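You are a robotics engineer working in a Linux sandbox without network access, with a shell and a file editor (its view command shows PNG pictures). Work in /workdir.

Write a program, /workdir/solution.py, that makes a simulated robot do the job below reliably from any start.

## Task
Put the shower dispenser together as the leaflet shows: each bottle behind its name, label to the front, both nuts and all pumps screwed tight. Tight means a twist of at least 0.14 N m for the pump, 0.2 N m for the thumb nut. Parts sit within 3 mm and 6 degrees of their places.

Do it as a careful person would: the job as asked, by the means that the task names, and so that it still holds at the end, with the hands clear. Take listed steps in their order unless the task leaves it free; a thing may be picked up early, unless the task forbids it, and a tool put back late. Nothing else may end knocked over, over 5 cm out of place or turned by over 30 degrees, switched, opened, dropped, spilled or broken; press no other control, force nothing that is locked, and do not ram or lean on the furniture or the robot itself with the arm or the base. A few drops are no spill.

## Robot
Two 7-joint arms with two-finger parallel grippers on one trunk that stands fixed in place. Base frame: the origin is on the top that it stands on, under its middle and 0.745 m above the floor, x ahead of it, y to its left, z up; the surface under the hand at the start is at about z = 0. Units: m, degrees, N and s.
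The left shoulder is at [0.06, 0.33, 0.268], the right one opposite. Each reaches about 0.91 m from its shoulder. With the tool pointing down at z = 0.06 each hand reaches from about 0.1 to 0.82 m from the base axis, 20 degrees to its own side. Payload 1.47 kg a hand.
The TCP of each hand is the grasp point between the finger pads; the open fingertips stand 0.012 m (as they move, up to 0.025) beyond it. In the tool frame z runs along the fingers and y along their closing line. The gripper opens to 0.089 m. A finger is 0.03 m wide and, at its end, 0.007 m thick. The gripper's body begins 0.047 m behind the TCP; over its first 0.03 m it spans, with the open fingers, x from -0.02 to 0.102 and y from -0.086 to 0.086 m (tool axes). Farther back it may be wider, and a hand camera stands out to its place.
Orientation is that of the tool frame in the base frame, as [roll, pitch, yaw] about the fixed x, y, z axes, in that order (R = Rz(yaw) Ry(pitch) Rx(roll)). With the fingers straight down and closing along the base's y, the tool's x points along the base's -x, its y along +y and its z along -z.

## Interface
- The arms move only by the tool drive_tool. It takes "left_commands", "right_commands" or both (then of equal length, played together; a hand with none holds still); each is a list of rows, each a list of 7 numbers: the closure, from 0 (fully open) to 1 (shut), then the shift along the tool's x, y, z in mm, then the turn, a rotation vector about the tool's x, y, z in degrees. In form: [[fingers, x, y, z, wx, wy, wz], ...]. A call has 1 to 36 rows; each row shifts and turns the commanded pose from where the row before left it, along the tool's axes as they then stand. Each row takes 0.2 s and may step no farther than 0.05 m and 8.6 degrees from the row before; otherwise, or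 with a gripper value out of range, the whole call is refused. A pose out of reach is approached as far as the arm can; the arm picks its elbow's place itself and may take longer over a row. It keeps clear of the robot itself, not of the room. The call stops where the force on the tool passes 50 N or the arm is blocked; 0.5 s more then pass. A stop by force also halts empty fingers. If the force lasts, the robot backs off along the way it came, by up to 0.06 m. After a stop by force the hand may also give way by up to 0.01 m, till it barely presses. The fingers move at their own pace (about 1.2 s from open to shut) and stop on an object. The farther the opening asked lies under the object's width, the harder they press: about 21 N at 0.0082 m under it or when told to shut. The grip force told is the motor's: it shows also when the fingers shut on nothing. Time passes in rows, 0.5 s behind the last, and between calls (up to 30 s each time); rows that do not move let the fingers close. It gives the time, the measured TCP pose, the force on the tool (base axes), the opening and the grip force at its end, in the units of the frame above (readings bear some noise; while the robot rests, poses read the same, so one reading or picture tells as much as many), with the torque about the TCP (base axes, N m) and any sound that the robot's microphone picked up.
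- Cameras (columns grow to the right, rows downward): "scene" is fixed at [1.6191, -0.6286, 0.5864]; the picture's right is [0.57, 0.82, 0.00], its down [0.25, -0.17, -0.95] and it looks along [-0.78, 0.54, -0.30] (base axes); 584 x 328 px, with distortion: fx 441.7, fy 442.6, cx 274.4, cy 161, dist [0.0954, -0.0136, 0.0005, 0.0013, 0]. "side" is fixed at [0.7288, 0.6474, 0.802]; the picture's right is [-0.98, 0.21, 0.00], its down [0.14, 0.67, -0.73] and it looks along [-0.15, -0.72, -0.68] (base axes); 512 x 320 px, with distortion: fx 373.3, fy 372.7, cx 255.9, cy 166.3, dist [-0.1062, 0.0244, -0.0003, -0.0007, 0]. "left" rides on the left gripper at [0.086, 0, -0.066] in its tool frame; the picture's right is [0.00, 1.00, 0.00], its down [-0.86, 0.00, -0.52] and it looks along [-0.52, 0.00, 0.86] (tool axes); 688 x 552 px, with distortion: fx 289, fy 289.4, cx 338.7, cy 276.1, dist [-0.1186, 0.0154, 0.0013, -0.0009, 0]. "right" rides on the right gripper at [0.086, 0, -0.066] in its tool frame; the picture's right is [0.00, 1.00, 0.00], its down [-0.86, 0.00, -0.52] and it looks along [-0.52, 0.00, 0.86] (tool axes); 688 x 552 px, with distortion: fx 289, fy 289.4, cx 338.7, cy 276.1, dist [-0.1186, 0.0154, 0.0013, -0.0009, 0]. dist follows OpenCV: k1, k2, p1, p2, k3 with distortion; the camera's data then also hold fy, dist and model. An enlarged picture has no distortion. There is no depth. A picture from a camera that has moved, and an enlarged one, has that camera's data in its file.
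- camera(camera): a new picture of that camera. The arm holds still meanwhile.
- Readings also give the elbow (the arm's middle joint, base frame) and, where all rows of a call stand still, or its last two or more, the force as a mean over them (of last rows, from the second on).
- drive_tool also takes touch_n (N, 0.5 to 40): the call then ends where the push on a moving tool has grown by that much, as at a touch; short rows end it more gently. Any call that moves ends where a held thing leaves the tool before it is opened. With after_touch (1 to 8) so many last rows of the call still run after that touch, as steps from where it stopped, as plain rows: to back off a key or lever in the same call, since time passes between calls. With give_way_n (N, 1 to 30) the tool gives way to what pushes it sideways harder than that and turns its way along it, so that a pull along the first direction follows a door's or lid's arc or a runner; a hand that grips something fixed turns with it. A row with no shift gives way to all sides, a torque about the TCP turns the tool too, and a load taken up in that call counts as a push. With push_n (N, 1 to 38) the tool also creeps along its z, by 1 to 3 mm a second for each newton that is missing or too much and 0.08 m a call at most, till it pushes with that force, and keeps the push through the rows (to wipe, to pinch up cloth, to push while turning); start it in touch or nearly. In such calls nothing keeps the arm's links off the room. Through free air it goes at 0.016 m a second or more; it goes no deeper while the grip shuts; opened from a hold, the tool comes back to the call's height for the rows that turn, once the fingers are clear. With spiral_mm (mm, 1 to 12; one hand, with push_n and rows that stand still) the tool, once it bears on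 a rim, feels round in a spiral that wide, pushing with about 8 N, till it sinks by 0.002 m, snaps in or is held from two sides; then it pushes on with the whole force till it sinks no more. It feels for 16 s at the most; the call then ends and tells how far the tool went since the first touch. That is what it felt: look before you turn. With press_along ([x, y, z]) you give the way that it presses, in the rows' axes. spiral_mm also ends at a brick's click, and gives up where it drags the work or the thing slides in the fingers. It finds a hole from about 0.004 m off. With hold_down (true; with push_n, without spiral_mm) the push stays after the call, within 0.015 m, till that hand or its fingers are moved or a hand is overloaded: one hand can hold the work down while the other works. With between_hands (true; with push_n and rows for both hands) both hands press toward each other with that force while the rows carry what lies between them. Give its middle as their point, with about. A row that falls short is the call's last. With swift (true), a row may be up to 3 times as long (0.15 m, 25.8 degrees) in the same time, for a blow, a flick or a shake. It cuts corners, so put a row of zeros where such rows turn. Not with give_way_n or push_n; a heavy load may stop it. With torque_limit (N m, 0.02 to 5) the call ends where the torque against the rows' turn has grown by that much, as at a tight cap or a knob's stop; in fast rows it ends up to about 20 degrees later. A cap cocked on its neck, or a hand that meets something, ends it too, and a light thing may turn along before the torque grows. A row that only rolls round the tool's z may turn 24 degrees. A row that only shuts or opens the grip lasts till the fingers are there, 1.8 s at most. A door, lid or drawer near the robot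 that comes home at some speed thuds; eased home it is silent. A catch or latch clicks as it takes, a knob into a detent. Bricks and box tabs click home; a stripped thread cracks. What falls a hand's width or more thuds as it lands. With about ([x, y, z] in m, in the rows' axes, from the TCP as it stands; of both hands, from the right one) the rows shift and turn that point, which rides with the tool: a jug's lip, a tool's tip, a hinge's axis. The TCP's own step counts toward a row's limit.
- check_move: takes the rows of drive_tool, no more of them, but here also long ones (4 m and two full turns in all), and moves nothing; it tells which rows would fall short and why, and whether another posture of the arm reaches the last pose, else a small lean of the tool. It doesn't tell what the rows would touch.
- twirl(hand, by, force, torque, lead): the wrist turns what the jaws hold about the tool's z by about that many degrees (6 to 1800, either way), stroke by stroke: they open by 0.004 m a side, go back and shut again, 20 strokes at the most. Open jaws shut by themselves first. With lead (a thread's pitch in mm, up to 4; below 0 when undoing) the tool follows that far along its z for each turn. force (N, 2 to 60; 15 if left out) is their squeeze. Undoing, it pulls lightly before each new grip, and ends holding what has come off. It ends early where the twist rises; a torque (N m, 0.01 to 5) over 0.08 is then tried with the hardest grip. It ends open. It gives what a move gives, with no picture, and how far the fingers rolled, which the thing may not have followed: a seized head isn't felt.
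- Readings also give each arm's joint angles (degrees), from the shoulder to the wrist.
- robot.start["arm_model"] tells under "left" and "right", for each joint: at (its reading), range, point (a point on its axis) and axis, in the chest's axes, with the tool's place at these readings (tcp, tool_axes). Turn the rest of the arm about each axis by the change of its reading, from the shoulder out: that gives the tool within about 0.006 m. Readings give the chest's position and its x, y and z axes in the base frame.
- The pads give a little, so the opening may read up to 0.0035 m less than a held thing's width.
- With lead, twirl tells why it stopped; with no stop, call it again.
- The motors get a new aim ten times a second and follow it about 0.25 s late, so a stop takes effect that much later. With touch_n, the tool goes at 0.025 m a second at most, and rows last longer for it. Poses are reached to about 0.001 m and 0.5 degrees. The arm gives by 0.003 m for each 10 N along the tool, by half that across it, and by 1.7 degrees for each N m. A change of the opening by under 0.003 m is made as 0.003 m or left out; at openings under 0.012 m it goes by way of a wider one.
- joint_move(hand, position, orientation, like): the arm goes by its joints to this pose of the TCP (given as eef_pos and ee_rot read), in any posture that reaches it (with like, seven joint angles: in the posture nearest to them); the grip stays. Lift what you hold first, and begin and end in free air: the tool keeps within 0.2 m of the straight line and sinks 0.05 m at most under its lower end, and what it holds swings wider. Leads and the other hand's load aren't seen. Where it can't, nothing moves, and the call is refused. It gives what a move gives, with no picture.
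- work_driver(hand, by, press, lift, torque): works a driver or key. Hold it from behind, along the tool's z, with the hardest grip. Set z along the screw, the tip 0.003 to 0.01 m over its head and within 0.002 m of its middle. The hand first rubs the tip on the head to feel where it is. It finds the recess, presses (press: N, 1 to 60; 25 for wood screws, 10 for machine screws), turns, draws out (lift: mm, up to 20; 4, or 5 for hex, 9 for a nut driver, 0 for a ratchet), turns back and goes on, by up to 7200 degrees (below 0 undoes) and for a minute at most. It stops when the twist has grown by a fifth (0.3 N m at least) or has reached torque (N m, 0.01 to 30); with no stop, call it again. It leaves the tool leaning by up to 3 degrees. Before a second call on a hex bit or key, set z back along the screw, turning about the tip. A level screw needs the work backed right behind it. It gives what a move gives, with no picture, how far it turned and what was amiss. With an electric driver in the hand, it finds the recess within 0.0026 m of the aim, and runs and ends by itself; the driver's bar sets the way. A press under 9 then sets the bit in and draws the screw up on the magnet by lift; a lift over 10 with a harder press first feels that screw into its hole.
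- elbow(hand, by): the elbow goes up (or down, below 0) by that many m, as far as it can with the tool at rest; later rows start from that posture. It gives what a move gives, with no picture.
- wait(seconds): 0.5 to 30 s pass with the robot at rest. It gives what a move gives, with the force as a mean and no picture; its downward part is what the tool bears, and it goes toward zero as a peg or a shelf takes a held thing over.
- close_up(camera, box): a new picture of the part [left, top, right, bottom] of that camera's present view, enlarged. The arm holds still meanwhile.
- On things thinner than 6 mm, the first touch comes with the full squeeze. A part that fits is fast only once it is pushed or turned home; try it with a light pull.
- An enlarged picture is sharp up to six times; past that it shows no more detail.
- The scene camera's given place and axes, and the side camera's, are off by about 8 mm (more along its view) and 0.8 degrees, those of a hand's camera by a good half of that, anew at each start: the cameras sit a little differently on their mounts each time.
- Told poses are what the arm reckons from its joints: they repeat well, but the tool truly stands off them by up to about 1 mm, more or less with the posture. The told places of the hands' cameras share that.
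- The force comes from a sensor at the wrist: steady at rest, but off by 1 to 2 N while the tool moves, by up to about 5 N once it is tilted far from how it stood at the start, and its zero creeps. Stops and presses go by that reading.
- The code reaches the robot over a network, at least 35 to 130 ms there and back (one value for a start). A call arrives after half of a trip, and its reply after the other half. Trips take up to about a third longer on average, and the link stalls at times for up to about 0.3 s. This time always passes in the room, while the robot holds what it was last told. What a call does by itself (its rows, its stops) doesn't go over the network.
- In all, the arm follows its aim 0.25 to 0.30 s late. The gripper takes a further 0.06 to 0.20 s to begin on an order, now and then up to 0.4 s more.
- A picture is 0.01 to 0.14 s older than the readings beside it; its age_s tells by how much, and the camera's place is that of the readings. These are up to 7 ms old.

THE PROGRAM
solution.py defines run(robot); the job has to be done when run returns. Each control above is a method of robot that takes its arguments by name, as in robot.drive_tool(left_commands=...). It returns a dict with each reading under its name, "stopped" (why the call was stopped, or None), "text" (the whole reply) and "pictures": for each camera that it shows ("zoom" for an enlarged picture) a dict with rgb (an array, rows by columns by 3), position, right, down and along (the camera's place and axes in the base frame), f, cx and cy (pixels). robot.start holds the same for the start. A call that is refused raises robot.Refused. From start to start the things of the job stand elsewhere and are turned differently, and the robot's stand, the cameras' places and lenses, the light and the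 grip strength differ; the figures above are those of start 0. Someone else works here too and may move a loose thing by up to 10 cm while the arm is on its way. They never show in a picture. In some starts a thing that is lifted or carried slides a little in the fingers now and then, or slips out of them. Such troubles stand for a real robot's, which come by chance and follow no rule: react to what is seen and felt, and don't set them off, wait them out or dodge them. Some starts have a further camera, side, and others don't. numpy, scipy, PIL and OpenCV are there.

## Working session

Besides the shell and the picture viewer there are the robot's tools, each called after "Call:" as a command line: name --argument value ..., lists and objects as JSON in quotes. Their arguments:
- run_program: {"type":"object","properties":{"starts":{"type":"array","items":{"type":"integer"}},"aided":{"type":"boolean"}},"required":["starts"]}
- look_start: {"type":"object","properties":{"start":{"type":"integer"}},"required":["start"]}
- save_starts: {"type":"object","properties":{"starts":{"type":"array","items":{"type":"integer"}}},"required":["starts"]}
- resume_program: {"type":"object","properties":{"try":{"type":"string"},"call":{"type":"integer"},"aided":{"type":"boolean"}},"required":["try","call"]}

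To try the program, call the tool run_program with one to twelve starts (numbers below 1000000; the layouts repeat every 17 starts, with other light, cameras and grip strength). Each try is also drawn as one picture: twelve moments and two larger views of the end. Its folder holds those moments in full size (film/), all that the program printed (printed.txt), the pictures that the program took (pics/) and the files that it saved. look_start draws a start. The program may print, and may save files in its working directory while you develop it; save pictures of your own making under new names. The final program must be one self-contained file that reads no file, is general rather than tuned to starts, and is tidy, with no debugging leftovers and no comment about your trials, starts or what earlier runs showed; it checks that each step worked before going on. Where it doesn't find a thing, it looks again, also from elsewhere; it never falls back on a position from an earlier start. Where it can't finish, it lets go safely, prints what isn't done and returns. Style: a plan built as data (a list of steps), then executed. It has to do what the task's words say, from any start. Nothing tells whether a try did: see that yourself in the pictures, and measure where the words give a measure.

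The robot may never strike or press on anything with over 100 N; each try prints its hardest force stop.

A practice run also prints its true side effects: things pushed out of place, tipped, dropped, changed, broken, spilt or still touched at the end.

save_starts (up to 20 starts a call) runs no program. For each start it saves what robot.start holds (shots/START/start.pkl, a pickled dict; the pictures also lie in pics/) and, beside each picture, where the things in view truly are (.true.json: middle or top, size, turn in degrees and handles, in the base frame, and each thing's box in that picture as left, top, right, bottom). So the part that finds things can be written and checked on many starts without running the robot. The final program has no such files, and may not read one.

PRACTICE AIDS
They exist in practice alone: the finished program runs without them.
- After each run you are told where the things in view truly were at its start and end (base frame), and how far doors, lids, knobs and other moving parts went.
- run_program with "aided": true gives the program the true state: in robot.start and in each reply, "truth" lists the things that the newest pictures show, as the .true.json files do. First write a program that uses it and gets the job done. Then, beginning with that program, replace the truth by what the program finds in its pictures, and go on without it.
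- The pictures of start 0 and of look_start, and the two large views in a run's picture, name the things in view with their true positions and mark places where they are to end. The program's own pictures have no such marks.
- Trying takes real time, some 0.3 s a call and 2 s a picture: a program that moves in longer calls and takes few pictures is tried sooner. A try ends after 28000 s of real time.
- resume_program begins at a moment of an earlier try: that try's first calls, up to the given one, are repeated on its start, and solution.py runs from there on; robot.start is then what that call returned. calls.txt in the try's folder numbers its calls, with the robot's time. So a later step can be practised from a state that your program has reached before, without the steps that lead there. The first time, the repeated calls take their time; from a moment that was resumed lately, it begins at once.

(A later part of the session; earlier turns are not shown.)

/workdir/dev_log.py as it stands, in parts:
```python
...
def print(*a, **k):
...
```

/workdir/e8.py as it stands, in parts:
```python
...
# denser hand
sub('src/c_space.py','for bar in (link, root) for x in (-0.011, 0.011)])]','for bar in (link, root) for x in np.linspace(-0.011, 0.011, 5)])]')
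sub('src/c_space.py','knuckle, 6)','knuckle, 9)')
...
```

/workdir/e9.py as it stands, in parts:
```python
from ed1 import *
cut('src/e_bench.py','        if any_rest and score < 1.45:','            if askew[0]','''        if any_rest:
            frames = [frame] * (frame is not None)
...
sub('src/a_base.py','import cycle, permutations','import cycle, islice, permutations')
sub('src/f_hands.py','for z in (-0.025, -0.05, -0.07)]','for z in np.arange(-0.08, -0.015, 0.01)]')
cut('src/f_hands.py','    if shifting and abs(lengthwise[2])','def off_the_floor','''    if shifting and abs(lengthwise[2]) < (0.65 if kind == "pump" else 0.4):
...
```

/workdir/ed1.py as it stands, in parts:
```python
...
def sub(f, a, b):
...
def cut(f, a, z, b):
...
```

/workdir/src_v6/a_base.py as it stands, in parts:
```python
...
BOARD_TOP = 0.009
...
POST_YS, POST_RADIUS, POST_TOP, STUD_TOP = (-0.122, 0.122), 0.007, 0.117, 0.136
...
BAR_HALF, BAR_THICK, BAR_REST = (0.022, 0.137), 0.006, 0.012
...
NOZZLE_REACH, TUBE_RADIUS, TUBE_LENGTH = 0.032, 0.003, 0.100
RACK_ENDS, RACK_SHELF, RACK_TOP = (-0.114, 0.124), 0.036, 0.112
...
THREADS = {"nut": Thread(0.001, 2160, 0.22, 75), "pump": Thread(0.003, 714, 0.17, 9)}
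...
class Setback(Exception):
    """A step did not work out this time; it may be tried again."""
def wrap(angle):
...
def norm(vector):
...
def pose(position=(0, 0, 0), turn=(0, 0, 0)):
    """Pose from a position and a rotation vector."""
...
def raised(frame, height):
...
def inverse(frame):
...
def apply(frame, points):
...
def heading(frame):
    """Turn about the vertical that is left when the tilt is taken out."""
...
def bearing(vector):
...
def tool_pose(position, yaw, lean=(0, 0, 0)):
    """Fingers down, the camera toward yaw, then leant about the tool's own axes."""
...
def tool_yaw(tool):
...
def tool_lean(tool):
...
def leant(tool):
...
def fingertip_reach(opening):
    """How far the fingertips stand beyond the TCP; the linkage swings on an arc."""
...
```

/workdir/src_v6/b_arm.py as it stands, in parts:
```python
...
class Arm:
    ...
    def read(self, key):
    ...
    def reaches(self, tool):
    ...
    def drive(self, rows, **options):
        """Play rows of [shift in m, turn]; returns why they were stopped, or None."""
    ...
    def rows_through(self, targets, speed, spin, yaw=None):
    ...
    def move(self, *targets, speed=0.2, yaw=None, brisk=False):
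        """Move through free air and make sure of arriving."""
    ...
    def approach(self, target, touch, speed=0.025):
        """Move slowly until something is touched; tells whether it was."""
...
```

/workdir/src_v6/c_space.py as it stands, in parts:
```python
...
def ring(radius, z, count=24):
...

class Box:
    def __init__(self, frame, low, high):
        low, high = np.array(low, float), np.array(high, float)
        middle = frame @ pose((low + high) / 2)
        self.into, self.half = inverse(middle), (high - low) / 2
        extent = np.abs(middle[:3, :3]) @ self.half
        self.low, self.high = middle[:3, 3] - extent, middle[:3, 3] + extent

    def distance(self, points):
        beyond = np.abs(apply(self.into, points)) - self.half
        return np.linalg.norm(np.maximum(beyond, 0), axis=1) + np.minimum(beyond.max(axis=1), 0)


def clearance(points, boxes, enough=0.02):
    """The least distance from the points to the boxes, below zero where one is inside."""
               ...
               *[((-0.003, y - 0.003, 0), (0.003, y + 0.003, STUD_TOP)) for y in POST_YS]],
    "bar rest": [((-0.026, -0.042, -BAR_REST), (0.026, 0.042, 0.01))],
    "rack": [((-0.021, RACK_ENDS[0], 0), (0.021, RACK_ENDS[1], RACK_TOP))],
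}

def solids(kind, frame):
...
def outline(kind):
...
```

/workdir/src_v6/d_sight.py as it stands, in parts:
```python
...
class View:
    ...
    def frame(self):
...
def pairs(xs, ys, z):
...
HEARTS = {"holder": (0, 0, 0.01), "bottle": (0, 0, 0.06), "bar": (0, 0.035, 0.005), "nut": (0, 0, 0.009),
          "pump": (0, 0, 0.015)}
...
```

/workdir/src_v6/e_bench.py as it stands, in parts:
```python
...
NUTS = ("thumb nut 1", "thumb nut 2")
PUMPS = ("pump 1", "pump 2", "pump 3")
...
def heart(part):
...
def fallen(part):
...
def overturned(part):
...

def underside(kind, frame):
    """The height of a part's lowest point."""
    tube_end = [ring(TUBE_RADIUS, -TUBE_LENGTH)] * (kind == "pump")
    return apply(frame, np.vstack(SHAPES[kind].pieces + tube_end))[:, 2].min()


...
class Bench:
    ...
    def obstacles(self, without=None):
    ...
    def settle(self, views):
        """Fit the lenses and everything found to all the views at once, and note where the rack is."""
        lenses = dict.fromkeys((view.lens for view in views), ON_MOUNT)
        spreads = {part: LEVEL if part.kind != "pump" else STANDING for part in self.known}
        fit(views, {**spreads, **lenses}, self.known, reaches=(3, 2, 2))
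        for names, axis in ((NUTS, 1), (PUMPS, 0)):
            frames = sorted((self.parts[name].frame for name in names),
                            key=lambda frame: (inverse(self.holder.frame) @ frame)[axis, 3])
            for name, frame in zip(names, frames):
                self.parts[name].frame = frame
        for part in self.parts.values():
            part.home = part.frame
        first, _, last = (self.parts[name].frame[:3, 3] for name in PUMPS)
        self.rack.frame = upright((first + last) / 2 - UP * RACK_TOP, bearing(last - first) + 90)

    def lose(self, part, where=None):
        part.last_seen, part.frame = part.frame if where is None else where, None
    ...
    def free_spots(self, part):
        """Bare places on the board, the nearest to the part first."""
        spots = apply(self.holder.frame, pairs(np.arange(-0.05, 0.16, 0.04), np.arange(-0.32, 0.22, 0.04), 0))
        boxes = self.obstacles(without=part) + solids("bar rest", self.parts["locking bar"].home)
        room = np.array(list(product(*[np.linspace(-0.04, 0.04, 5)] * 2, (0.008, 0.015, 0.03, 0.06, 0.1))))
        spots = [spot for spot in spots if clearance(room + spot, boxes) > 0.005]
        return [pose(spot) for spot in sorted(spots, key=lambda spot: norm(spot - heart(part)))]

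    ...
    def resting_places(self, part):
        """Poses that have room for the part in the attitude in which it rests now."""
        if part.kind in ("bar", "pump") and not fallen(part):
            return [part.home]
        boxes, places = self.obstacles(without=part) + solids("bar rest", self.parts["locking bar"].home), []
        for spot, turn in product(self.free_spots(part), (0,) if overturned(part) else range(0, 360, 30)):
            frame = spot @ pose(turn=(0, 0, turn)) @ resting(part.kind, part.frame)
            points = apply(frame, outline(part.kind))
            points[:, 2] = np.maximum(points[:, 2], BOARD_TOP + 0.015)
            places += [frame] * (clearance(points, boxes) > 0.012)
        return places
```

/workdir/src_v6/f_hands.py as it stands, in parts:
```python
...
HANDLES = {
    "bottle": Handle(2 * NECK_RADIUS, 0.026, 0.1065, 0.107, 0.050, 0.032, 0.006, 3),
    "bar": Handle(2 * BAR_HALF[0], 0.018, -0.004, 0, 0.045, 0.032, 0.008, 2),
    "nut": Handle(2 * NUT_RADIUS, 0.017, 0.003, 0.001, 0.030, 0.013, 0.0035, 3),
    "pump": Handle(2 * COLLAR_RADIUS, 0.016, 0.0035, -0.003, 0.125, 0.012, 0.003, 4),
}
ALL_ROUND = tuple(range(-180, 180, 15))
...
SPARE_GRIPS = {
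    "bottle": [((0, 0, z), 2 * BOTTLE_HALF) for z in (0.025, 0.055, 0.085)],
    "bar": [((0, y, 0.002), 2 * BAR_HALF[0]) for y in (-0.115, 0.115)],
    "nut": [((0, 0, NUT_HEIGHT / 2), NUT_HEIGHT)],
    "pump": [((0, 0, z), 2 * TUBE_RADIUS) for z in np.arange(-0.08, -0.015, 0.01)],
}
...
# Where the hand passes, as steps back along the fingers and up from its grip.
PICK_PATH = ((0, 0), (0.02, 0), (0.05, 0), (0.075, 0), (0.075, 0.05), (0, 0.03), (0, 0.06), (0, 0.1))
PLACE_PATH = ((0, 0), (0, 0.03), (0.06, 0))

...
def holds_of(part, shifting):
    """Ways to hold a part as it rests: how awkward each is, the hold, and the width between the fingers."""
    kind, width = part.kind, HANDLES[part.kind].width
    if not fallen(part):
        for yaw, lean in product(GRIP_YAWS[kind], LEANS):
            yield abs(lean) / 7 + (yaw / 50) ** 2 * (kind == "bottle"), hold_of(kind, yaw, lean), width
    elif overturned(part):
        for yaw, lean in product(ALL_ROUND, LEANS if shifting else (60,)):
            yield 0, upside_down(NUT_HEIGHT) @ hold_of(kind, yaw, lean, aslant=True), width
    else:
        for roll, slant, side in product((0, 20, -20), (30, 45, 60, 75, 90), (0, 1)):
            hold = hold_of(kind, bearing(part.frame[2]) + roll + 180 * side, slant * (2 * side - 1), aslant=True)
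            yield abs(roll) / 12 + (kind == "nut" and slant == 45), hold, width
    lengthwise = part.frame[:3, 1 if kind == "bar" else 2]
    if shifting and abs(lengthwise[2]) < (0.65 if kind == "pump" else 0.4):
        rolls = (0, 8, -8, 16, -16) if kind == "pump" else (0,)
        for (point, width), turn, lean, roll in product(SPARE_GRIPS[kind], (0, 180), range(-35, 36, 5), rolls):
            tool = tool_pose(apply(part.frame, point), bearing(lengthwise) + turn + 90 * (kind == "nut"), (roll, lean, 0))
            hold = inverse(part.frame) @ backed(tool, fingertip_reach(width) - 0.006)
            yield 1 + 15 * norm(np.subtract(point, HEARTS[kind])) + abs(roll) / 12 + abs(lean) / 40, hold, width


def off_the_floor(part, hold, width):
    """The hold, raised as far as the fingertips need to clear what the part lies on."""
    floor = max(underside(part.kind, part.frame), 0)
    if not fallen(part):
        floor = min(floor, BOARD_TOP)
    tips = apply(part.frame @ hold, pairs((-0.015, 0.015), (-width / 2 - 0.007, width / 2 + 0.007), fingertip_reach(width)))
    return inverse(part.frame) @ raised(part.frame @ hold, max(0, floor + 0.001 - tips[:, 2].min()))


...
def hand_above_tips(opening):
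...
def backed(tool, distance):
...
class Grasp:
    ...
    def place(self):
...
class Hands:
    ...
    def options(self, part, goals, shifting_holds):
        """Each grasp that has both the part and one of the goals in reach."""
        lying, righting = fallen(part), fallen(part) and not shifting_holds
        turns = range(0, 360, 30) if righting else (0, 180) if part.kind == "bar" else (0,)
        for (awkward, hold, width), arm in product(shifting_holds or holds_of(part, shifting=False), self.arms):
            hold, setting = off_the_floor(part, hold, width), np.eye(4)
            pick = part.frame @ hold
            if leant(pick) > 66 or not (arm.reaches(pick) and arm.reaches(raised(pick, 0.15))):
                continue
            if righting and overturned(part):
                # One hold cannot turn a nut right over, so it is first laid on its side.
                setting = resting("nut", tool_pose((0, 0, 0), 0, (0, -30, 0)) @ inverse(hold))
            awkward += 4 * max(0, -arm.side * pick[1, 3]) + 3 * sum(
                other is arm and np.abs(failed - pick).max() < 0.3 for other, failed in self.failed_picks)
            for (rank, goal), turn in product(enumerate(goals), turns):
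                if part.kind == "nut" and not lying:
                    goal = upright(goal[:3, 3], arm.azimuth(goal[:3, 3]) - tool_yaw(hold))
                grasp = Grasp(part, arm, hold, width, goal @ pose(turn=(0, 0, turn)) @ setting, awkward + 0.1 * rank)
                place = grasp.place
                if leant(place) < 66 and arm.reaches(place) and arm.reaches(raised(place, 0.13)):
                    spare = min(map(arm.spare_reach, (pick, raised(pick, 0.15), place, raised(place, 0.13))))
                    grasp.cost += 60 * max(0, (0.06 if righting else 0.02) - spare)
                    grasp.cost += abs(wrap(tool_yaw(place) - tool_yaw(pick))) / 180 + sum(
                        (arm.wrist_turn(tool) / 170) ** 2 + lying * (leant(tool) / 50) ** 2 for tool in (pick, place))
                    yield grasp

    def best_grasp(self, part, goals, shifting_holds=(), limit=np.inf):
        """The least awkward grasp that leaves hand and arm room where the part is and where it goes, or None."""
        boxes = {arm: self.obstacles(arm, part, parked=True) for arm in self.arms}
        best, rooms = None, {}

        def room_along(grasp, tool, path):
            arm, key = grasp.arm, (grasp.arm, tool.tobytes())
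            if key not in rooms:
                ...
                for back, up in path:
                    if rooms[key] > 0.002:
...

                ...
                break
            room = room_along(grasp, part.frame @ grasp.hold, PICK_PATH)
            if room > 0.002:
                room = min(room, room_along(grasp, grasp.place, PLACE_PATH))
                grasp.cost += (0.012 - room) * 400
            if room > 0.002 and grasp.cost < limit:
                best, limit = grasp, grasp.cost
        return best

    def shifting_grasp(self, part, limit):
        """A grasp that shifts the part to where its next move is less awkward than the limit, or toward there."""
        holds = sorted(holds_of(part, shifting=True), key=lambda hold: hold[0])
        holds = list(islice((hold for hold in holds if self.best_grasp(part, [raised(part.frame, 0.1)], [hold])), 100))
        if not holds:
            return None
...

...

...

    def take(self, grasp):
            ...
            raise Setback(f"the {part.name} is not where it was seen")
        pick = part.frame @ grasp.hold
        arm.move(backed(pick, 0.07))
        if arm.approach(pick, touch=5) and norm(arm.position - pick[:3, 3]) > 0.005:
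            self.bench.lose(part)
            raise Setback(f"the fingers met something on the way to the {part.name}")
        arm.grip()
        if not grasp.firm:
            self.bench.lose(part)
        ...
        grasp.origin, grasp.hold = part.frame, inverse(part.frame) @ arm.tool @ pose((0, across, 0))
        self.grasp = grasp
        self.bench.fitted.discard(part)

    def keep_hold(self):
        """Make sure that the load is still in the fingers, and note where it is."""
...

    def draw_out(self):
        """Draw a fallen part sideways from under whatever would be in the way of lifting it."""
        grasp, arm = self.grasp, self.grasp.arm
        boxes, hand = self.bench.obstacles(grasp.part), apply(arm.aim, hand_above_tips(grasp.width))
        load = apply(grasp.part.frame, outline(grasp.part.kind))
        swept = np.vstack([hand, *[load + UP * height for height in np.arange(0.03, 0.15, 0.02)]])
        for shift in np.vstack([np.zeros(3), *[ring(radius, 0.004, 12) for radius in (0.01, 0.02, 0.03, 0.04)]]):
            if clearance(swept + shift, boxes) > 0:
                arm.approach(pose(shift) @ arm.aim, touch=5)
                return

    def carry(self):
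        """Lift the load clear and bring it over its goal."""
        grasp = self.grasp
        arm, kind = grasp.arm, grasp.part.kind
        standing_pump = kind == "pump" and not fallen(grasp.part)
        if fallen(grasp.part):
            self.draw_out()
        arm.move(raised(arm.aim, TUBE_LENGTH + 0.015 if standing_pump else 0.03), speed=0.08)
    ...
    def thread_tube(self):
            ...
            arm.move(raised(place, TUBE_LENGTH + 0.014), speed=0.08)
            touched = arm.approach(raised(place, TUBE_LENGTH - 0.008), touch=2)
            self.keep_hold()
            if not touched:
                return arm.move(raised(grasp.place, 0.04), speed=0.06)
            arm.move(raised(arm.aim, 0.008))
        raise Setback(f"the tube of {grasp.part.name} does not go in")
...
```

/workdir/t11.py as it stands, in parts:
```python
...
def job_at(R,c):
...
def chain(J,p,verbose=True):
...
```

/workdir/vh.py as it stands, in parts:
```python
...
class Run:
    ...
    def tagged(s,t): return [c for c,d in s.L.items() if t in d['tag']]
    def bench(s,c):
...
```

```bash
cd /workdir; cat t26.py | head -60; cat vh.py
```

```text
from t11 import *
def picks(J,p,n=8):
    B=J.bench; out=[]
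    for (awk,hold,w),arm in product(holds_of(p,True),J.hands.arms):
        pick=p.frame@off_the_floor(p,hold,w); pts=hand_above_tips(w+HANDLES[p.kind].play)
        if leant(pick)>66 or not(arm.reaches(pick) and arm.reaches(raised(pick,.15))): continue
        boxes=J.hands.obstacles(arm,p,True); worst=(9,)
        for b,u in PICK_PATH:
            P=apply(raised(backed(pick,b),u),pts)
            for bx in boxes:
                if clearance(P,[bx])<min(worst[0],.02):
                    d=bx.distance(P); worst=(d.min(),(b,u),(pts[d.argmin()]*1000).round().tolist(),(apply(inverse(B.holder.frame),(bx.low+bx.high)/2)*1000).round().tolist())
        out.append((round(worst[0]*1000,1),arm.name[0],round(w*1000),(hold[:3,3]*1000).round().tolist(),'yaw',round(tool_yaw(pick)-heading(B.holder.frame)),tool_lean(pick).round().tolist(),*worst[1:]))
    for o in sorted(out,key=lambda o:-o[0])[:n]: print(o)
if __name__=='__main__':
    R=Run('028_start1'); cs=[544,547,550,553]; J=job_at(R,544); p=J.bench.parts['pump 2']; J.bench.find(p,[R.view(c) for c in cs],[p.frame],True,.95); picks(J,p,12)
    print(); R=Run('028_start6'); J=job_at(R,317); p=J.bench.parts['pump 1']; picks(J,p,4)
"""offline harness: loads sources, rebuilds Views and bench state from saved runs (020+)"""
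import re,json,glob,os,sys,types,time,numpy as np,cv2,dd
sys.modules['vhG']=types.ModuleType('vhG'); G=sys.modules['vhG'].__dict__
for f in sorted(glob.glob('/workdir/src/[a-g]_*.py')): exec(compile(open(f).read(),f,'exec'),G)
globals().update({k:v for k,v in G.items() if not k.startswith('__')})
np.set_printoptions(precision=1,suppress=True,linewidth=200)
def true_frame(t):
    c=np.array(t["centre"],float); yaw=t["yaw"]-90; z=t["foot_top_z"][0]
    if t["name"]=="pump": return upright((c[0],c[1],t["foot_top_z"][1]-PUMP_TOP),yaw)@pose((-0.0077,0,0))
    return upright((c[0],c[1],z),yaw)
class FArm: pass
class Run:
    def __init__(s,run):
        s.name=run; s.L={d['call']:d for d in dd.load(run)}; s._v={}
    def view(s,c):
        if c not in s._v:
            d=s.L[c]; h=d['cam']; a=FArm(); st=d['state']; a.lens=Lens(); a.lens.frame=np.array(d['lens'][h][0]); a.lens.board=np.array(d['lens'][h][1])
            a.tool=pose(st[h+'_eef_pos'],Rotation.from_euler('xyz',st[h+'_ee_rot'],degrees=True).as_rotvec(degrees=True)); a.opening=st[h+'_opening']
            pic=dd.pic(d['file']); v=View(pic,a); v.raw=pic['rgb']; v.tool=a.tool; v.d=d; s._v[c]=v
        return s._v[c]
    def views(s,a,b): return [s.view(c) for c in s.L if a<=c<=b]
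    def tagged(s,t): return [c for c,d in s.L.items() if t in d['tag']]
    def bench(s,c):
        d=s.L[c]; b=Bench(); b.pockets=d['pockets']
        for n,f in d['parts'].items(): (b.holder if n=='holder' else b.parts[n]).frame=np.array(f)
        return b
    def truth(s,c,name): return [t for t in s.L[c]['truth'] or [] if t['name'] in name]
def err(f,t):
    d=inverse(t)@f; return np.r_[d[:3,3]*1000,turn_of(d)]
def draw(view,parts,scene=(),scale=2,box=None,reach=3,found=True):
    im=cv2.resize(view.raw[:,:,::-1],None,fx=scale,fy=scale,interpolation=cv2.INTER_CUBIC)
    allp=[]
    for p in parts:
        e=Edges(view,p,scene,reach); allp+=[view.pixels(apply(p.frame,[HEARTS.get(p.kind,(0,0,0))]))[0]]
        for px,n,m,w in zip(e.pixels,e.normals,e.miss,e.weight):
            q=(px+.5)*scale-.5; cv2.circle(im,tuple(int(x) for x in np.round(q*8)),8,(0,255,255),-1,cv2.LINE_AA,3)
            if w>.3 and found:
                q=(px+n*m+.5)*scale-.5; cv2.circle(im,tuple(int(x) for x in np.round(q*8)),6,(0,0,255),-1,cv2.LINE_AA,3)
    if box and len(allp):
        c=np.clip(np.mean(allp,0)*scale,box//2,np.array(im.shape[1::-1])-box//2).astype(int); im=im[c[1]-box//2:c[1]+box//2,c[0]-box//2:c[0]+box//2]
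    return im
```

```bash
cd /workdir && sed -n 1,40p t11.py; cat ed1.py; cat t18.py | head -50
```

```text
"""planner offline: staged fall states from logs"""
from vh import *
import pickle
class Rob:
    start=pickle.load(open('/workdir/shots/0/start.pkl','rb')); Refused=Exception
def job_at(R,c):
    J=Job.__new__(Job); J.link=Link(Rob); B=J.bench=R.bench(c); J.hands=Hands(J.link,B)
    B0=R.bench(R.tagged('take')[0]); f=B.holder.frame
    for n,p in B.parts.items(): p.home=B0.parts[n].frame
    B.fixtures=[Box(f,(-1,-1,-.1),(1,1,-BOARD_TOP)),Box(f,(-.1,-.36,-.1),(.19,.36,0)),Box(f,(-.5,-.27,0),(-.125,.4,.2)),Box(f,(-.5,-.27,0),(-.19,.4,.28))]
    first,_,last=(B.parts[n].home[:3,3] for n in PUMPS); middle,line=(first+last)/2-UP*RACK_TOP,last-first
    B.rack.frame=upright(middle,bearing(line)+90)
    return J
def say(J,p,g):
    if g is None: return 'NONE'
    k=p.frame@g.hold; a=g.arm
    dirn=lambda t: round(wrap(np.degrees(np.arctan2(t[1,2],t[0,2]))-a.azimuth(t[:3,3])))
    return f"{a.name[0]} cost {g.cost:.1f} goal tilt {tilt(g.goal):.0f} at {(inverse(J.bench.holder.frame)@g.goal)[:2,3]*1000} lean {leant(k):.0f}@{dirn(k)}->{leant(g.place):.0f}@{dirn(g.place)} spare {a.spare_reach(k):.2f} {a.spare_reach(g.place):.2f}"
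def chain(J,p,verbose=True):
    H=J.hands
    for i in range(7):
        t0=time.process_time(); g=H.best_grasp(p,J.bench.next_places(p))
        if g and not fallen(p):
            if verbose: print('    final',say(J,p,g))
            return i
        if not g or g.cost>EASY: g=H.shifting_grasp(p,g.cost-2 if g else np.inf) or g
        if verbose: print('   ',say(J,p,g),g and g.width,round(time.process_time()-t0),'s')
        if g is None: return -1
        p.frame=g.goal
    return -1
if __name__=='__main__':
  for run,name,c in [('026_start0','hand soap bottle',97),('026_start0','thumb nut 1',151),('026_start0','pump 1',283),('026_start3','shower gel bottle',93),('026_start3','thumb nut 1',158),('026_start3','pump 3',377),('026_start6','pump 2',258),('026_start8','thumb nut 2',186),('026_start8','pump 1',220),('026_start10','shampoo bottle',70),('026_start10','shower gel bottle',136),('026_start10','hand soap bottle',157),('026_start10','thumb nut 1',239)]:
    R=Run(run); c=min(k for k in R.L if k>=c); J=job_at(R,c); p=J.bench.parts[name]
    print(run,name,(inverse(J.bench.holder.frame)@p.frame)[:3,3]*1000,round(tilt(p.frame))); chain(J,p)
import re
def sub(f, a, b):
    s = open(f).read(); assert s.count(a) == 1, (f, s.count(a), a[:60]); open(f, 'w').write(s.replace(a, b))
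def cut(f, a, z, b):
    s = open(f).read(); assert s.count(a) == 1, (f, s.count(a), a[:60]); i = s.index(a); j = s.index(z, i) if z else len(s); open(f, 'w').write(s[:i] + b + s[j:])
from t16 import *
import glob
for f in sorted(glob.glob('v/case_*.pk')):
    k=f[7:-3]; J,p=load(k); print('==',k,p.name,(inverse(J.bench.holder.frame)@p.frame)[:2,3]*1000,flush=True); chain(J,p)
```

```bash
cd /workdir && cat > t30.py <<'E'
"""MC: nuts moved by up to 10 cm, upright"""
from t11 import *
rng=np.random.default_rng(1); res=[]
runs=[('027_start33',),('027_start35',),('027_start40',),('029_start10',)]
for (run,) in runs:
    R=Run(run); c=[c for c in R.tagged('take<fit_part') if np.array(R.L[c]['parts']['locking bar'])[2,3]>.1][0]
    J=job_at(R,c); B=J.bench; H=B.holder.frame
    if 'note_rest' in dir(B): B.note_rest()
    real=[Box(B.rack.frame,(-.021,y-.006*(y>0),0),(.021,y+.006*(y<0),.1)) for y in RACK_ENDS]+solids('holder',H)+solids('bar rest',B.parts['locking bar'].home)+[b for n in PUMPS for b in solids('pump',B.parts[n].frame)]
    n=0
    while n<int(sys.argv[1]):
        name=NUTS[n%2]; p=B.parts[name]; o=B.parts[NUTS[1-n%2]]; a=rng.uniform(0,6.283); r=rng.uniform(.04,.1)
        f=pose((r*np.cos(a),r*np.sin(a),0))@p.home; q=(inverse(H)@f)[:3,3]
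        if q[0]>.18 or clearance(apply(f,ring(.014,.013)),real+solids('nut',o.frame))<.001: continue
        n+=1; p.frame=f; t0=time.process_time(); k=chain(J,p,False); p.frame=p.home
        res.append(k)
        if k: print(run,name,q[:2]*1000,k,round(time.process_time()-t0),'s',flush=True)
res=np.array(res); print('direct',(res==0).mean(),'shifted',(res>0).mean(),'none',(res<0).mean())
E
time python3 t30.py 20
```

```text
027_start33 thumb nut 2 [ 85.2 248.6] -1 0 s
027_start33 thumb nut 1 [ 35.  234.5] -1 1 s
027_start33 thumb nut 2 [179.4 255.2] -1 0 s
027_start33 thumb nut 1 [ 88.7 253.3] -1 0 s
027_start35 thumb nut 1 [110.1 240. ] -1 0 s
027_start35 thumb nut 2 [ 78.4 261.9] -1 0 s
027_start35 thumb nut 1 [ 74.4 241.8] -1 0 s
027_start35 thumb nut 2 [ 99.4 254.2] -1 0 s
027_start40 thumb nut 1 [ -9.2 248. ] -1 1 s
027_start40 thumb nut 2 [129.5 253.2] -1 0 s
027_start40 thumb nut 1 [125.4 239.5] -1 0 s
027_start40 thumb nut 2 [ 99.4 242.2] -1 0 s
027_start40 thumb nut 1 [-21.1 231.9] -1 1 s
027_start40 thumb nut 2 [ 44.9 245.1] -1 1 s
029_start10 thumb nut 1 [132.4 252.4] -1 0 s
029_start10 thumb nut 1 [ 33.3 144.2] -1 5 s
029_start10 thumb nut 2 [ 80.2 256.6] -1 1 s
029_start10 thumb nut 1 [ 96.6 284.3] -1 0 s
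029_start10 thumb nut 2 [ 76.1 274.1] -1 1 s
029_start10 thumb nut 1 [ 25.3 242.5] -1 1 s
029_start10 thumb nut 1 [125.5 274.7] -1 0 s
029_start10 thumb nut 2 [ 39.  238.5] -1 1 s
direct 0.725 shifted 0.0 none 0.275
real	0m21.713s
user	0m21.836s
sys	0m0.032s
```

```bash
cd /workdir && cat > e10.py <<'E'
from ed1 import *
C,Ee,F='src/c_space.py','src/e_bench.py','src/f_hands.py'
sub(C,'''    "bar rest": [((-0.026, -0.042, -BAR_REST), (0.026, 0.042, 0.01))],
    "rack": [((-0.021, RACK_ENDS[0], 0), (0.021, RACK_ENDS[1], RACK_TOP))],
''','''    "bar rest": [((-0.026, y - 0.007, -BAR_REST), (0.026, y + 0.007, 0)) for y in (-0.035, 0.035)],
    "rack": [((-0.021, RACK_ENDS[0], RACK_SHELF - 0.006), (0.021, RACK_ENDS[1], RACK_TOP)),
             *[((-0.021, y - 0.006 * (y > 0), 0), (0.021, y + 0.006 * (y < 0), RACK_TOP)) for y in RACK_ENDS]],
''')
sub(C,'''class Box:
''','''def fingertips(opening):
    sides = [side * (opening / 2 + thickness) for side in (-1, 1) for thickness in (0, 0.007)]
    return np.array([(x, y, fingertip_reach(opening)) for x, y in product((-0.015, 0, 0.015), sides)])


class Box:
''')
sub(Ee,'''        """Fit the lenses and everything found to all the views at once, and note where the rack is."""''',
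 '''        """Fit the lenses and everything found to all the views at once, and note where the parts are kept."""''')
sub(Ee,'''bearing(last - first) + 90)
''','''bearing(last - first) + 90)
        self.fixtures += solids("bar rest", self.parts["locking bar"].home)
''')
sub(Ee,'''        boxes = self.obstacles(without=part) + solids("bar rest", self.parts["locking bar"].home)
''','''        boxes = self.obstacles(without=part)
''')
sub(Ee,'''        boxes, places = self.obstacles(without=part) + solids("bar rest", self.parts["locking bar"].home), []
''','''        boxes, places = self.obstacles(without=part), []
''')
sub(Ee,'BOARD_TOP + 0.015)','BOARD_TOP + 0.02)')
sub(F,'''PICK_PATH = ((0, 0), (0.02, 0), (0.05, 0), (0.075, 0), (0.075, 0.05), (0, 0.03), (0, 0.06), (0, 0.1))
''','''WAY_IN = ((0, 0), (0.02, 0), (0.05, 0), (0.075, 0), (0.075, 0.05))
PICK_PATH = (*WAY_IN, (0, 0.03), (0, 0.06), (0, 0.1))
SHIFT_PATH = (*WAY_IN, (0.025, 0.03), (0.025, 0.06))
''')
cut(F,'''    lengthwise = part.frame[:3, 1 if kind == "bar" else 2]''','''def off_the_floor''','''    if shifting:
        yield from spare_holds(part)


def spare_holds(part):
    """Holds that are good only for shifting a part out of a tight place."""
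    kind, into = part.kind, inverse(part.frame)
    lengthwise = part.frame[:3, 1 if kind == "bar" else 2]
    if abs(lengthwise[2]) < (0.65 if kind == "pump" else 0.4):
        rolls = (0, 8, -8, 16, -16) if kind in ("pump", "bar") else (0,)
        for (point, width), turn, lean, roll in product(SPARE_GRIPS[kind], (0, 180), range(-35, 36, 5), rolls):
            tool = tool_pose(apply(part.frame, point), bearing(lengthwise) + turn + 90 * (kind == "nut"), (roll, lean, 0))
            awkward = 1 + 15 * norm(np.subtract(point, HEARTS[kind])) + abs(roll) / 12 + abs(lean) / 40
            yield awkward, into @ backed(tool, fingertip_reach(width) - 0.006), width
    elif kind == "nut" and abs(lengthwise[2]) > 0.9:
        # The leading corners of the pads reach in close to a wall, and a little way under a shelf.
        width = HANDLES[kind].width
        for yaw, lean, aside in product(ALL_ROUND, (-33, -25, -12, 12, 25), (0.008, 0.013, 0.018, 0.021, 0.024)):
            tool = tool_pose(heart(part), yaw, (0, lean, 0)) @ pose((-aside * np.sign(lean), 0, 0))
            yield 4 + (aside / 0.008) ** 2, into @ backed(tool, fingertip_reach(width) - 0.006), width


''')
sub(F,'''    tips = apply(part.frame @ hold, pairs((-0.015, 0.015), (-width / 2 - 0.007, width / 2 + 0.007), fingertip_reach(width)))
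''','''    tips = apply(part.frame @ hold, fingertips(width))
''')
sub(F,'''            room = room_along(grasp, part.frame @ grasp.hold, PICK_PATH)
            if room > 0.002:
                room = min(room, room_along(grasp, grasp.place, PLACE_PATH))
                grasp.cost += (0.012 - room) * 400
''','''            pick = part.frame @ grasp.hold
            room = room_along(grasp, pick, SHIFT_PATH if shifting_holds else PICK_PATH)
            if room > 0.002:
                room = min(room, room_along(grasp, grasp.place, PLACE_PATH))
                stubbed = clearance(apply(pick, fingertips(grasp.opening)), boxes[grasp.arm]) < -0.001
                grasp.cost += (0.012 - room) * 400 + 12 * stubbed
''')
sub(F,'''        holds = sorted(holds_of(part, shifting=True), key=lambda hold: hold[0])
        holds = list(islice((hold for hold in holds if self.best_grasp(part, [raised(part.frame, 0.1)], [hold])), 100))
''','''        def usable(way):
            hold = way[1]
            return self.best_grasp(part, [backed(part.frame @ hold, 0.075) @ inverse(hold)], [way])

        holds = list(islice(filter(usable, sorted(holds_of(part, shifting=True), key=lambda way: way[0])), 100))
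''')
sub(F,'''        arm.move(backed(pick, 0.07))
''','''        arm.move(backed(pick, 0.07))
        unloaded = arm.read("contact_force")[2]
''')
sub(F,'''        self.grasp = grasp
        self.bench.fitted.discard(part)
''','''        if part.kind in THREADS and not fallen(part) and part.frame[2, 3] > BOARD_TOP + POST_TOP:
            self.free_from_thread(grasp, unloaded)
        self.grasp = grasp
        self.bench.fitted.discard(part)

    def free_from_thread(self, grasp, unloaded):
        """A part that has caught on its thread comes off only when it is turned back to the start and then pulled."""
        arm, axis = grasp.arm, pose(grasp.part.frame[:3, 3])
        arm.drive(arm.rows_through([axis @ pose(turn=(0, 0, 24)) @ inverse(axis) @ arm.aim], 0.02, 15), torque_limit=0.1)
        arm.drive(arm.rows_through([raised(arm.aim, 0.01)], 0.002, 15) + [np.zeros(6)] * 3)
        if arm.read("contact_force")[2] < unloaded - 1.5:
            arm.move(raised(arm.aim, -0.01), speed=0.02)
            self.bench.lose(grasp.part)
            raise Setback(f"{grasp.part.name} does not come off its thread")
''')
cut(F,'''    def draw_out(self):''','''    def carry(self):''','''    def draw_out(self):
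        """Draw the load sideways from under whatever would be in the way of lifting the hand or the load."""
        grasp, arm = self.grasp, self.grasp.arm
        boxes, heights = self.bench.obstacles(grasp.part), np.arange(0, 0.15, 0.015)
        hand = np.vstack([apply(raised(arm.aim, height), hand_above_tips(grasp.width)) for height in heights])
        load = np.vstack([apply(raised(grasp.part.frame, height), outline(grasp.part.kind)) for height in heights[2:]])
        shifts = np.vstack([np.zeros(3), *[ring(radius, 0.002, 12) for radius in (0.01, 0.02, 0.03, 0.04)]])
        for swept, shift in product((np.vstack([hand, load]), hand), shifts):
            if clearance(swept + shift, boxes) > 0.002:
                arm.approach(pose(shift) @ arm.aim, touch=5)
                return
        if arm.approach(raised(arm.aim, 0.12), touch=8):
            raise Setback(f"the {grasp.part.name} cannot be lifted from where it lies")

''')
sub(F,'''        if fallen(grasp.part):
            self.draw_out()''','''        if fallen(grasp.part) or kind == "nut":
            self.draw_out()''')
sub(F,'''            touched = arm.approach(raised(place, TUBE_LENGTH - 0.008), touch=2)
            self.keep_hold()
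            if not touched:
                return arm.move(raised(grasp.place, 0.04), speed=0.06)
''','''            touched = (arm.approach(raised(place, TUBE_LENGTH - 0.008), touch=2)
                       or arm.approach(raised(grasp.place, 0.04), touch=5))
            self.keep_hold()
            if not touched:
                return
''')
E
python3 e10.py && sed -i 's/^    B.rack.frame=upright(middle,bearing(line)+90)/    B.rack.frame=upright(middle,bearing(line)+90); B.fixtures+=solids("bar rest",B.parts["locking bar"].home)/' t11.py && ./build.sh && time python3 t30.py 20
```

```text
1836 solution.py
027_start33 thumb nut 2 [ 85.2 248.6] 1 3 s
027_start33 thumb nut 1 [ 35.  234.5] -1 6 s
027_start33 thumb nut 2 [179.4 255.2] -1 1 s
027_start33 thumb nut 1 [ 88.7 253.3] -1 3 s
027_start35 thumb nut 1 [110.1 240. ] -1 1 s
027_start35 thumb nut 2 [ 78.4 261.9] -1 2 s
027_start35 thumb nut 1 [ 74.4 241.8] -1 2 s
027_start35 thumb nut 2 [ 99.4 254.2] -1 2 s
027_start40 thumb nut 1 [ -9.2 248. ] -1 2 s
027_start40 thumb nut 2 [129.5 253.2] -1 1 s
027_start40 thumb nut 1 [125.4 239.5] -1 1 s
027_start40 thumb nut 2 [ 99.4 242.2] -1 2 s
027_start40 thumb nut 1 [-21.1 231.9] -1 2 s
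027_start40 thumb nut 2 [ 44.9 245.1] -1 2 s
029_start10 thumb nut 1 [132.4 252.4] -1 2 s
029_start10 thumb nut 1 [ 33.3 144.2] -1 7 s
029_start10 thumb nut 2 [ 80.2 256.6] 1 3 s
029_start10 thumb nut 1 [ 96.6 284.3] -1 2 s
029_start10 thumb nut 2 [ 76.1 274.1] -1 2 s
029_start10 thumb nut 1 [ 25.3 242.5] -1 10 s
029_start10 thumb nut 1 [125.5 274.7] -1 2 s
029_start10 thumb nut 2 [ 39.  238.5] -1 10 s
direct 0.725 shifted 0.025 none 0.25
real	1m12.769s
user	1m12.914s
sys	0m0.040s
```

```bash
cd /workdir && cat > t31.py <<'E'
from t26 import *
R=Run('027_start35'); c=[c for c in R.tagged('take<fit_part') if np.array(R.L[c]['parts']['locking bar'])[2,3]>.1][0]
J=job_at(R,c); B=J.bench; H=B.holder.frame; p=B.parts[NUTS[0]]
print((inverse(H)@B.rack.frame)[:3,3]*1000, heading(H), H[:2,3]*1000)
def picks(J,p,n=8):
    B=J.bench; out=[]
    for (awk,hold,w),arm in product(holds_of(p,True),J.hands.arms):
        pick=p.frame@off_the_floor(p,hold,w); pts=hand_above_tips(w+HANDLES[p.kind].play)
        if leant(pick)>66 or not(arm.reaches(pick) and arm.reaches(raised(pick,.15))): continue
        boxes=J.hands.obstacles(arm,p,True); worst=(9,)
        for b,u in SHIFT_PATH:
            P=apply(raised(backed(pick,b),u),pts)
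            for bx in boxes:
                if clearance(P,[bx])<min(worst[0],.02):
                    d=bx.distance(P); worst=(d.min(),(b,u),(pts[d.argmin()]*1000).round().tolist(),(apply(inverse(B.holder.frame),(bx.low+bx.high)/2)*1000).round().tolist())
        out.append((round(worst[0]*1000,1),arm.name[0],round(awk,1),'yaw',round(wrap(tool_yaw(pick)-heading(B.holder.frame))),tool_lean(pick).round().tolist()[1],*worst[1:]))
    for o in sorted(out,key=lambda o:-o[0])[:n]: print('  ',o)
for xy in [(110,240),(74,242),(99,254),(25,242),(33,144)]:
    p.frame=H@pose((xy[0]/1e3,xy[1]/1e3,0)); print(xy); picks(J,p,5)
E
python3 t31.py
```

```text
[ 44.5 270.5   1.2] -0.001691024763606004 [515.1  71.1]
(110, 240)
   (np.float64(19.4), 'l', 10.9, 'yaw', -90, -25.0, (0, 0), [16.0, 21.0, 3.0], [45.0, 0.0, -50.0])
   (np.float64(19.4), 'l', 13.0, 'yaw', -90, -25.0, (0, 0), [16.0, 21.0, 3.0], [45.0, 0.0, -50.0])
   (np.float64(17.9), 'l', 9.1, 'yaw', -90, -33.0, (0, 0), [16.0, 21.0, 3.0], [45.0, 0.0, -50.0])
   (np.float64(17.9), 'l', 10.9, 'yaw', -90, -33.0, (0, 0), [16.0, 21.0, 3.0], [45.0, 0.0, -50.0])
   (np.float64(17.9), 'l', 13.0, 'yaw', -90, -33.0, (0, 0), [16.0, 21.0, 3.0], [45.0, 0.0, -50.0])
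(74, 242)
   (np.float64(6.7), 'l', 13.0, 'yaw', -60, -33.0, (0, 0), [-16.0, -28.0, 3.0], [40.0, 270.0, 72.0])
   (np.float64(6.3), 'l', 13.0, 'yaw', -75, -25.0, (0, 0), [10.0, 34.0, 3.0], [38.0, 206.0, 8.0])
   (np.float64(6.0), 'l', 10.9, 'yaw', -75, -25.0, (0, 0), [10.0, 34.0, 3.0], [38.0, 206.0, 8.0])
   (np.float64(5.8), 'l', 9.1, 'yaw', -75, -25.0, (0, 0), [10.0, 34.0, 3.0], [38.0, 206.0, 8.0])
   (np.float64(5.6), 'l', 13.0, 'yaw', -60, -25.0, (0, 0), [-16.0, -28.0, 3.0], [40.0, 270.0, 72.0])
(99, 254)
   (np.float64(10.5), 'l', 13.0, 'yaw', -90, -33.0, (0, 0), [-16.0, 28.0, 3.0], [40.0, 270.0, 72.0])
   (np.float64(9.2), 'l', 13.0, 'yaw', -90, -25.0, (0, 0), [-16.0, 28.0, 3.0], [40.0, 270.0, 72.0])
   (np.float64(8.0), 'l', 10.9, 'yaw', -90, -33.0, (0, 0), [-16.0, 28.0, 3.0], [40.0, 270.0, 72.0])
   (np.float64(6.5), 'l', 10.9, 'yaw', -90, -25.0, (0, 0), [-16.0, 28.0, 3.0], [40.0, 270.0, 72.0])
   (np.float64(5.5), 'l', 9.1, 'yaw', -90, -33.0, (0, 0), [-16.0, 28.0, 3.0], [40.0, 270.0, 72.0])
(25, 242)
   (np.float64(3.9), 'l', 6.6, 'yaw', -75, -25.0, (0, 0), [-16.0, -28.0, 3.0], [40.0, 270.0, 72.0])
   (np.float64(3.1), 'l', 10.9, 'yaw', -60, -25.0, (0, 0), [-16.0, -28.0, 3.0], [40.0, 270.0, 72.0])
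   (np.float64(1.7), 'l', 13.0, 'yaw', -60, -25.0, (0.075, 0), [11.0, 57.0, -36.0], [-0.0, -0.0, 122.0])
   (np.float64(0.7), 'l', 9.1, 'yaw', -60, -25.0, (0, 0), [-16.0, -28.0, 3.0], [40.0, 270.0, 72.0])
   (np.float64(0.2), 'l', 9.1, 'yaw', -120, -25.0, (0, 0), [26.0, -41.0, -117.0], [-0.0, -0.0, 122.0])
(33, 144)
   (np.float64(19.4), 'l', 13.0, 'yaw', 0, -25.0, (0, 0), [16.0, 21.0, 3.0], [45.0, 0.0, -50.0])
   (np.float64(18.6), 'l', 10.9, 'yaw', 0, -25.0, (0, 0), [-8.0, 21.0, 3.0], [0.0, 0.0, 6.0])
   (np.float64(17.9), 'l', 9.1, 'yaw', 0, -33.0, (0, 0), [16.0, 21.0, 3.0], [45.0, 0.0, -50.0])
   (np.float64(17.9), 'l', 10.9, 'yaw', 0, -33.0, (0, 0), [16.0, 21.0, 3.0], [45.0, 0.0, -50.0])
   (np.float64(17.9), 'l', 13.0, 'yaw', 0, -33.0, (0, 0), [16.0, 21.0, 3.0], [45.0, 0.0, -50.0])
```

```bash
cd /workdir && cat > e11.py <<'E'
from ed1 import *
C,Ee,F='src/c_space.py','src/e_bench.py','src/f_hands.py'
sub(Ee,'''def underside(kind, frame):''','''def nut_on_end(part):
    return part.kind == "nut" and abs(part.frame[2, 2]) > 0.9


def underside(kind, frame):''')
sub(Ee,'(0,) if overturned(part) else range','(0,) if nut_on_end(part) else range')
sub(F,'''    elif kind == "nut" and abs(lengthwise[2]) > 0.9:''','''    elif nut_on_end(part):''')
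sub(F,'''if part.kind == "nut" and not lying:''','''if part.kind == "nut" and not lying and not shifting_holds:''')
E
python3 e11.py && time python3 t30.py 20
```

```text
027_start33 thumb nut 2 [ 85.2 248.6] 1 3 s
027_start33 thumb nut 1 [ 35.  234.5] 1 4 s
027_start33 thumb nut 2 [179.4 255.2] -1 1 s
027_start33 thumb nut 1 [ 88.7 253.3] 1 4 s
027_start35 thumb nut 1 [110.1 240. ] 1 3 s
027_start35 thumb nut 2 [ 78.4 261.9] 1 4 s
027_start35 thumb nut 1 [ 74.4 241.8] 1 3 s
027_start35 thumb nut 2 [ 99.4 254.2] 1 3 s
027_start40 thumb nut 1 [ -9.2 248. ] -1 3 s
027_start40 thumb nut 2 [129.5 253.2] 1 3 s
027_start40 thumb nut 1 [125.4 239.5] 1 3 s
027_start40 thumb nut 2 [ 99.4 242.2] 1 3 s
027_start40 thumb nut 1 [-21.1 231.9] 1 4 s
027_start40 thumb nut 2 [ 44.9 245.1] 1 4 s
029_start10 thumb nut 1 [132.4 252.4] 1 4 s
029_start10 thumb nut 1 [ 33.3 144.2] 1 5 s
029_start10 thumb nut 2 [ 80.2 256.6] 1 4 s
029_start10 thumb nut 1 [ 96.6 284.3] 1 4 s
029_start10 thumb nut 2 [ 76.1 274.1] -1 2 s
029_start10 thumb nut 1 [ 25.3 242.5] 1 4 s
029_start10 thumb nut 1 [125.5 274.7] -1 2 s
029_start10 thumb nut 2 [ 39.  238.5] 1 4 s
direct 0.725 shifted 0.225 none 0.05
real	1m24.706s
user	1m24.847s
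sys	0m0.032s
```

```bash
cd /workdir && sed -i 's/^for xy in .*/for xy in [(-5,257),(-9,248),(179,255),(76,274)]:/' t31.py && python3 t31.py | sed 's/np.float64//'
```

```text
[ 44.5 270.5   1.2] -0.001691024763606004 [515.1  71.1]
(-5, 257)
   ((-0.5), 'l', 9.1, 'yaw', 90, 12.0, (0, 0), [16.0, -28.0, -7.0], [40.0, 270.0, 72.0])
   ((-0.6), 'l', 10.9, 'yaw', 90, 12.0, (0, 0), [74.0, 14.0, -69.0], [40.0, 270.0, 72.0])
   ((-1.7), 'l', 10.9, 'yaw', -105, -25.0, (0, 0), [-16.0, 21.0, 3.0], [40.0, 270.0, 72.0])
   ((-1.7), 'l', 13.0, 'yaw', -105, -25.0, (0, 0), [-16.0, 28.0, 3.0], [40.0, 270.0, 72.0])
   ((-1.7), 'l', 13.0, 'yaw', -75, -25.0, (0.025, 0.03), [81.0, 14.0, -83.0], [-0.0, -0.0, 122.0])
(-9, 248)
   ((3.0), 'l', 10.9, 'yaw', -105, -25.0, (0, 0), [29.0, -36.0, -117.0], [-0.0, -0.0, 122.0])
   ((2.0), 'l', 9.1, 'yaw', -105, -25.0, (0, 0), [-16.0, 28.0, 3.0], [40.0, 270.0, 72.0])
   ((0.3), 'l', 13.0, 'yaw', -105, -25.0, (0, 0), [29.0, -36.0, -117.0], [-0.0, -0.0, 122.0])
   ((-0.7), 'l', 13.0, 'yaw', -60, -25.0, (0, 0), [-16.0, -28.0, 3.0], [40.0, 270.0, 72.0])
   ((-0.8), 'l', 13.0, 'yaw', -120, -25.0, (0, 0), [-16.0, 28.0, 3.0], [40.0, 270.0, 72.0])
(179, 255)
   ((15.2), 'l', 13.0, 'yaw', -75, -33.0, (0, 0), [-16.0, 21.0, 3.0], [156.0, 271.0, 57.0])
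   ((13.9), 'l', 13.0, 'yaw', -75, -25.0, (0, 0), [-16.0, 21.0, 3.0], [156.0, 271.0, 57.0])
   ((12.7), 'l', 10.9, 'yaw', -75, -33.0, (0, 0), [-16.0, 21.0, 3.0], [156.0, 271.0, 57.0])
   ((11.2), 'l', 10.9, 'yaw', -75, -25.0, (0, 0), [-16.0, 21.0, 3.0], [156.0, 271.0, 57.0])
   ((10.2), 'l', 9.1, 'yaw', -75, -33.0, (0, 0), [-16.0, 21.0, 3.0], [156.0, 271.0, 57.0])
(76, 274)
   ((-1.7), 'l', 13.0, 'yaw', -90, 25.0, (0, 0), [16.0, 21.0, 3.0], [40.0, 270.0, 72.0])
   ((-1.7), 'l', 13.0, 'yaw', 90, -25.0, (0, 0), [-16.0, 21.0, 3.0], [40.0, 270.0, 72.0])
   ((-2.4), 'l', 10.9, 'yaw', -90, 25.0, (0, 0), [16.0, -28.0, -7.0], [40.0, 270.0, 72.0])
   ((-2.4), 'l', 10.9, 'yaw', 90, -25.0, (0, 0), [-16.0, 28.0, -7.0], [40.0, 270.0, 72.0])
   ((-2.6), 'l', 13.0, 'yaw', 90, -33.0, (0, 0), [-16.0, 28.0, 3.0], [40.0, 270.0, 72.0])
```

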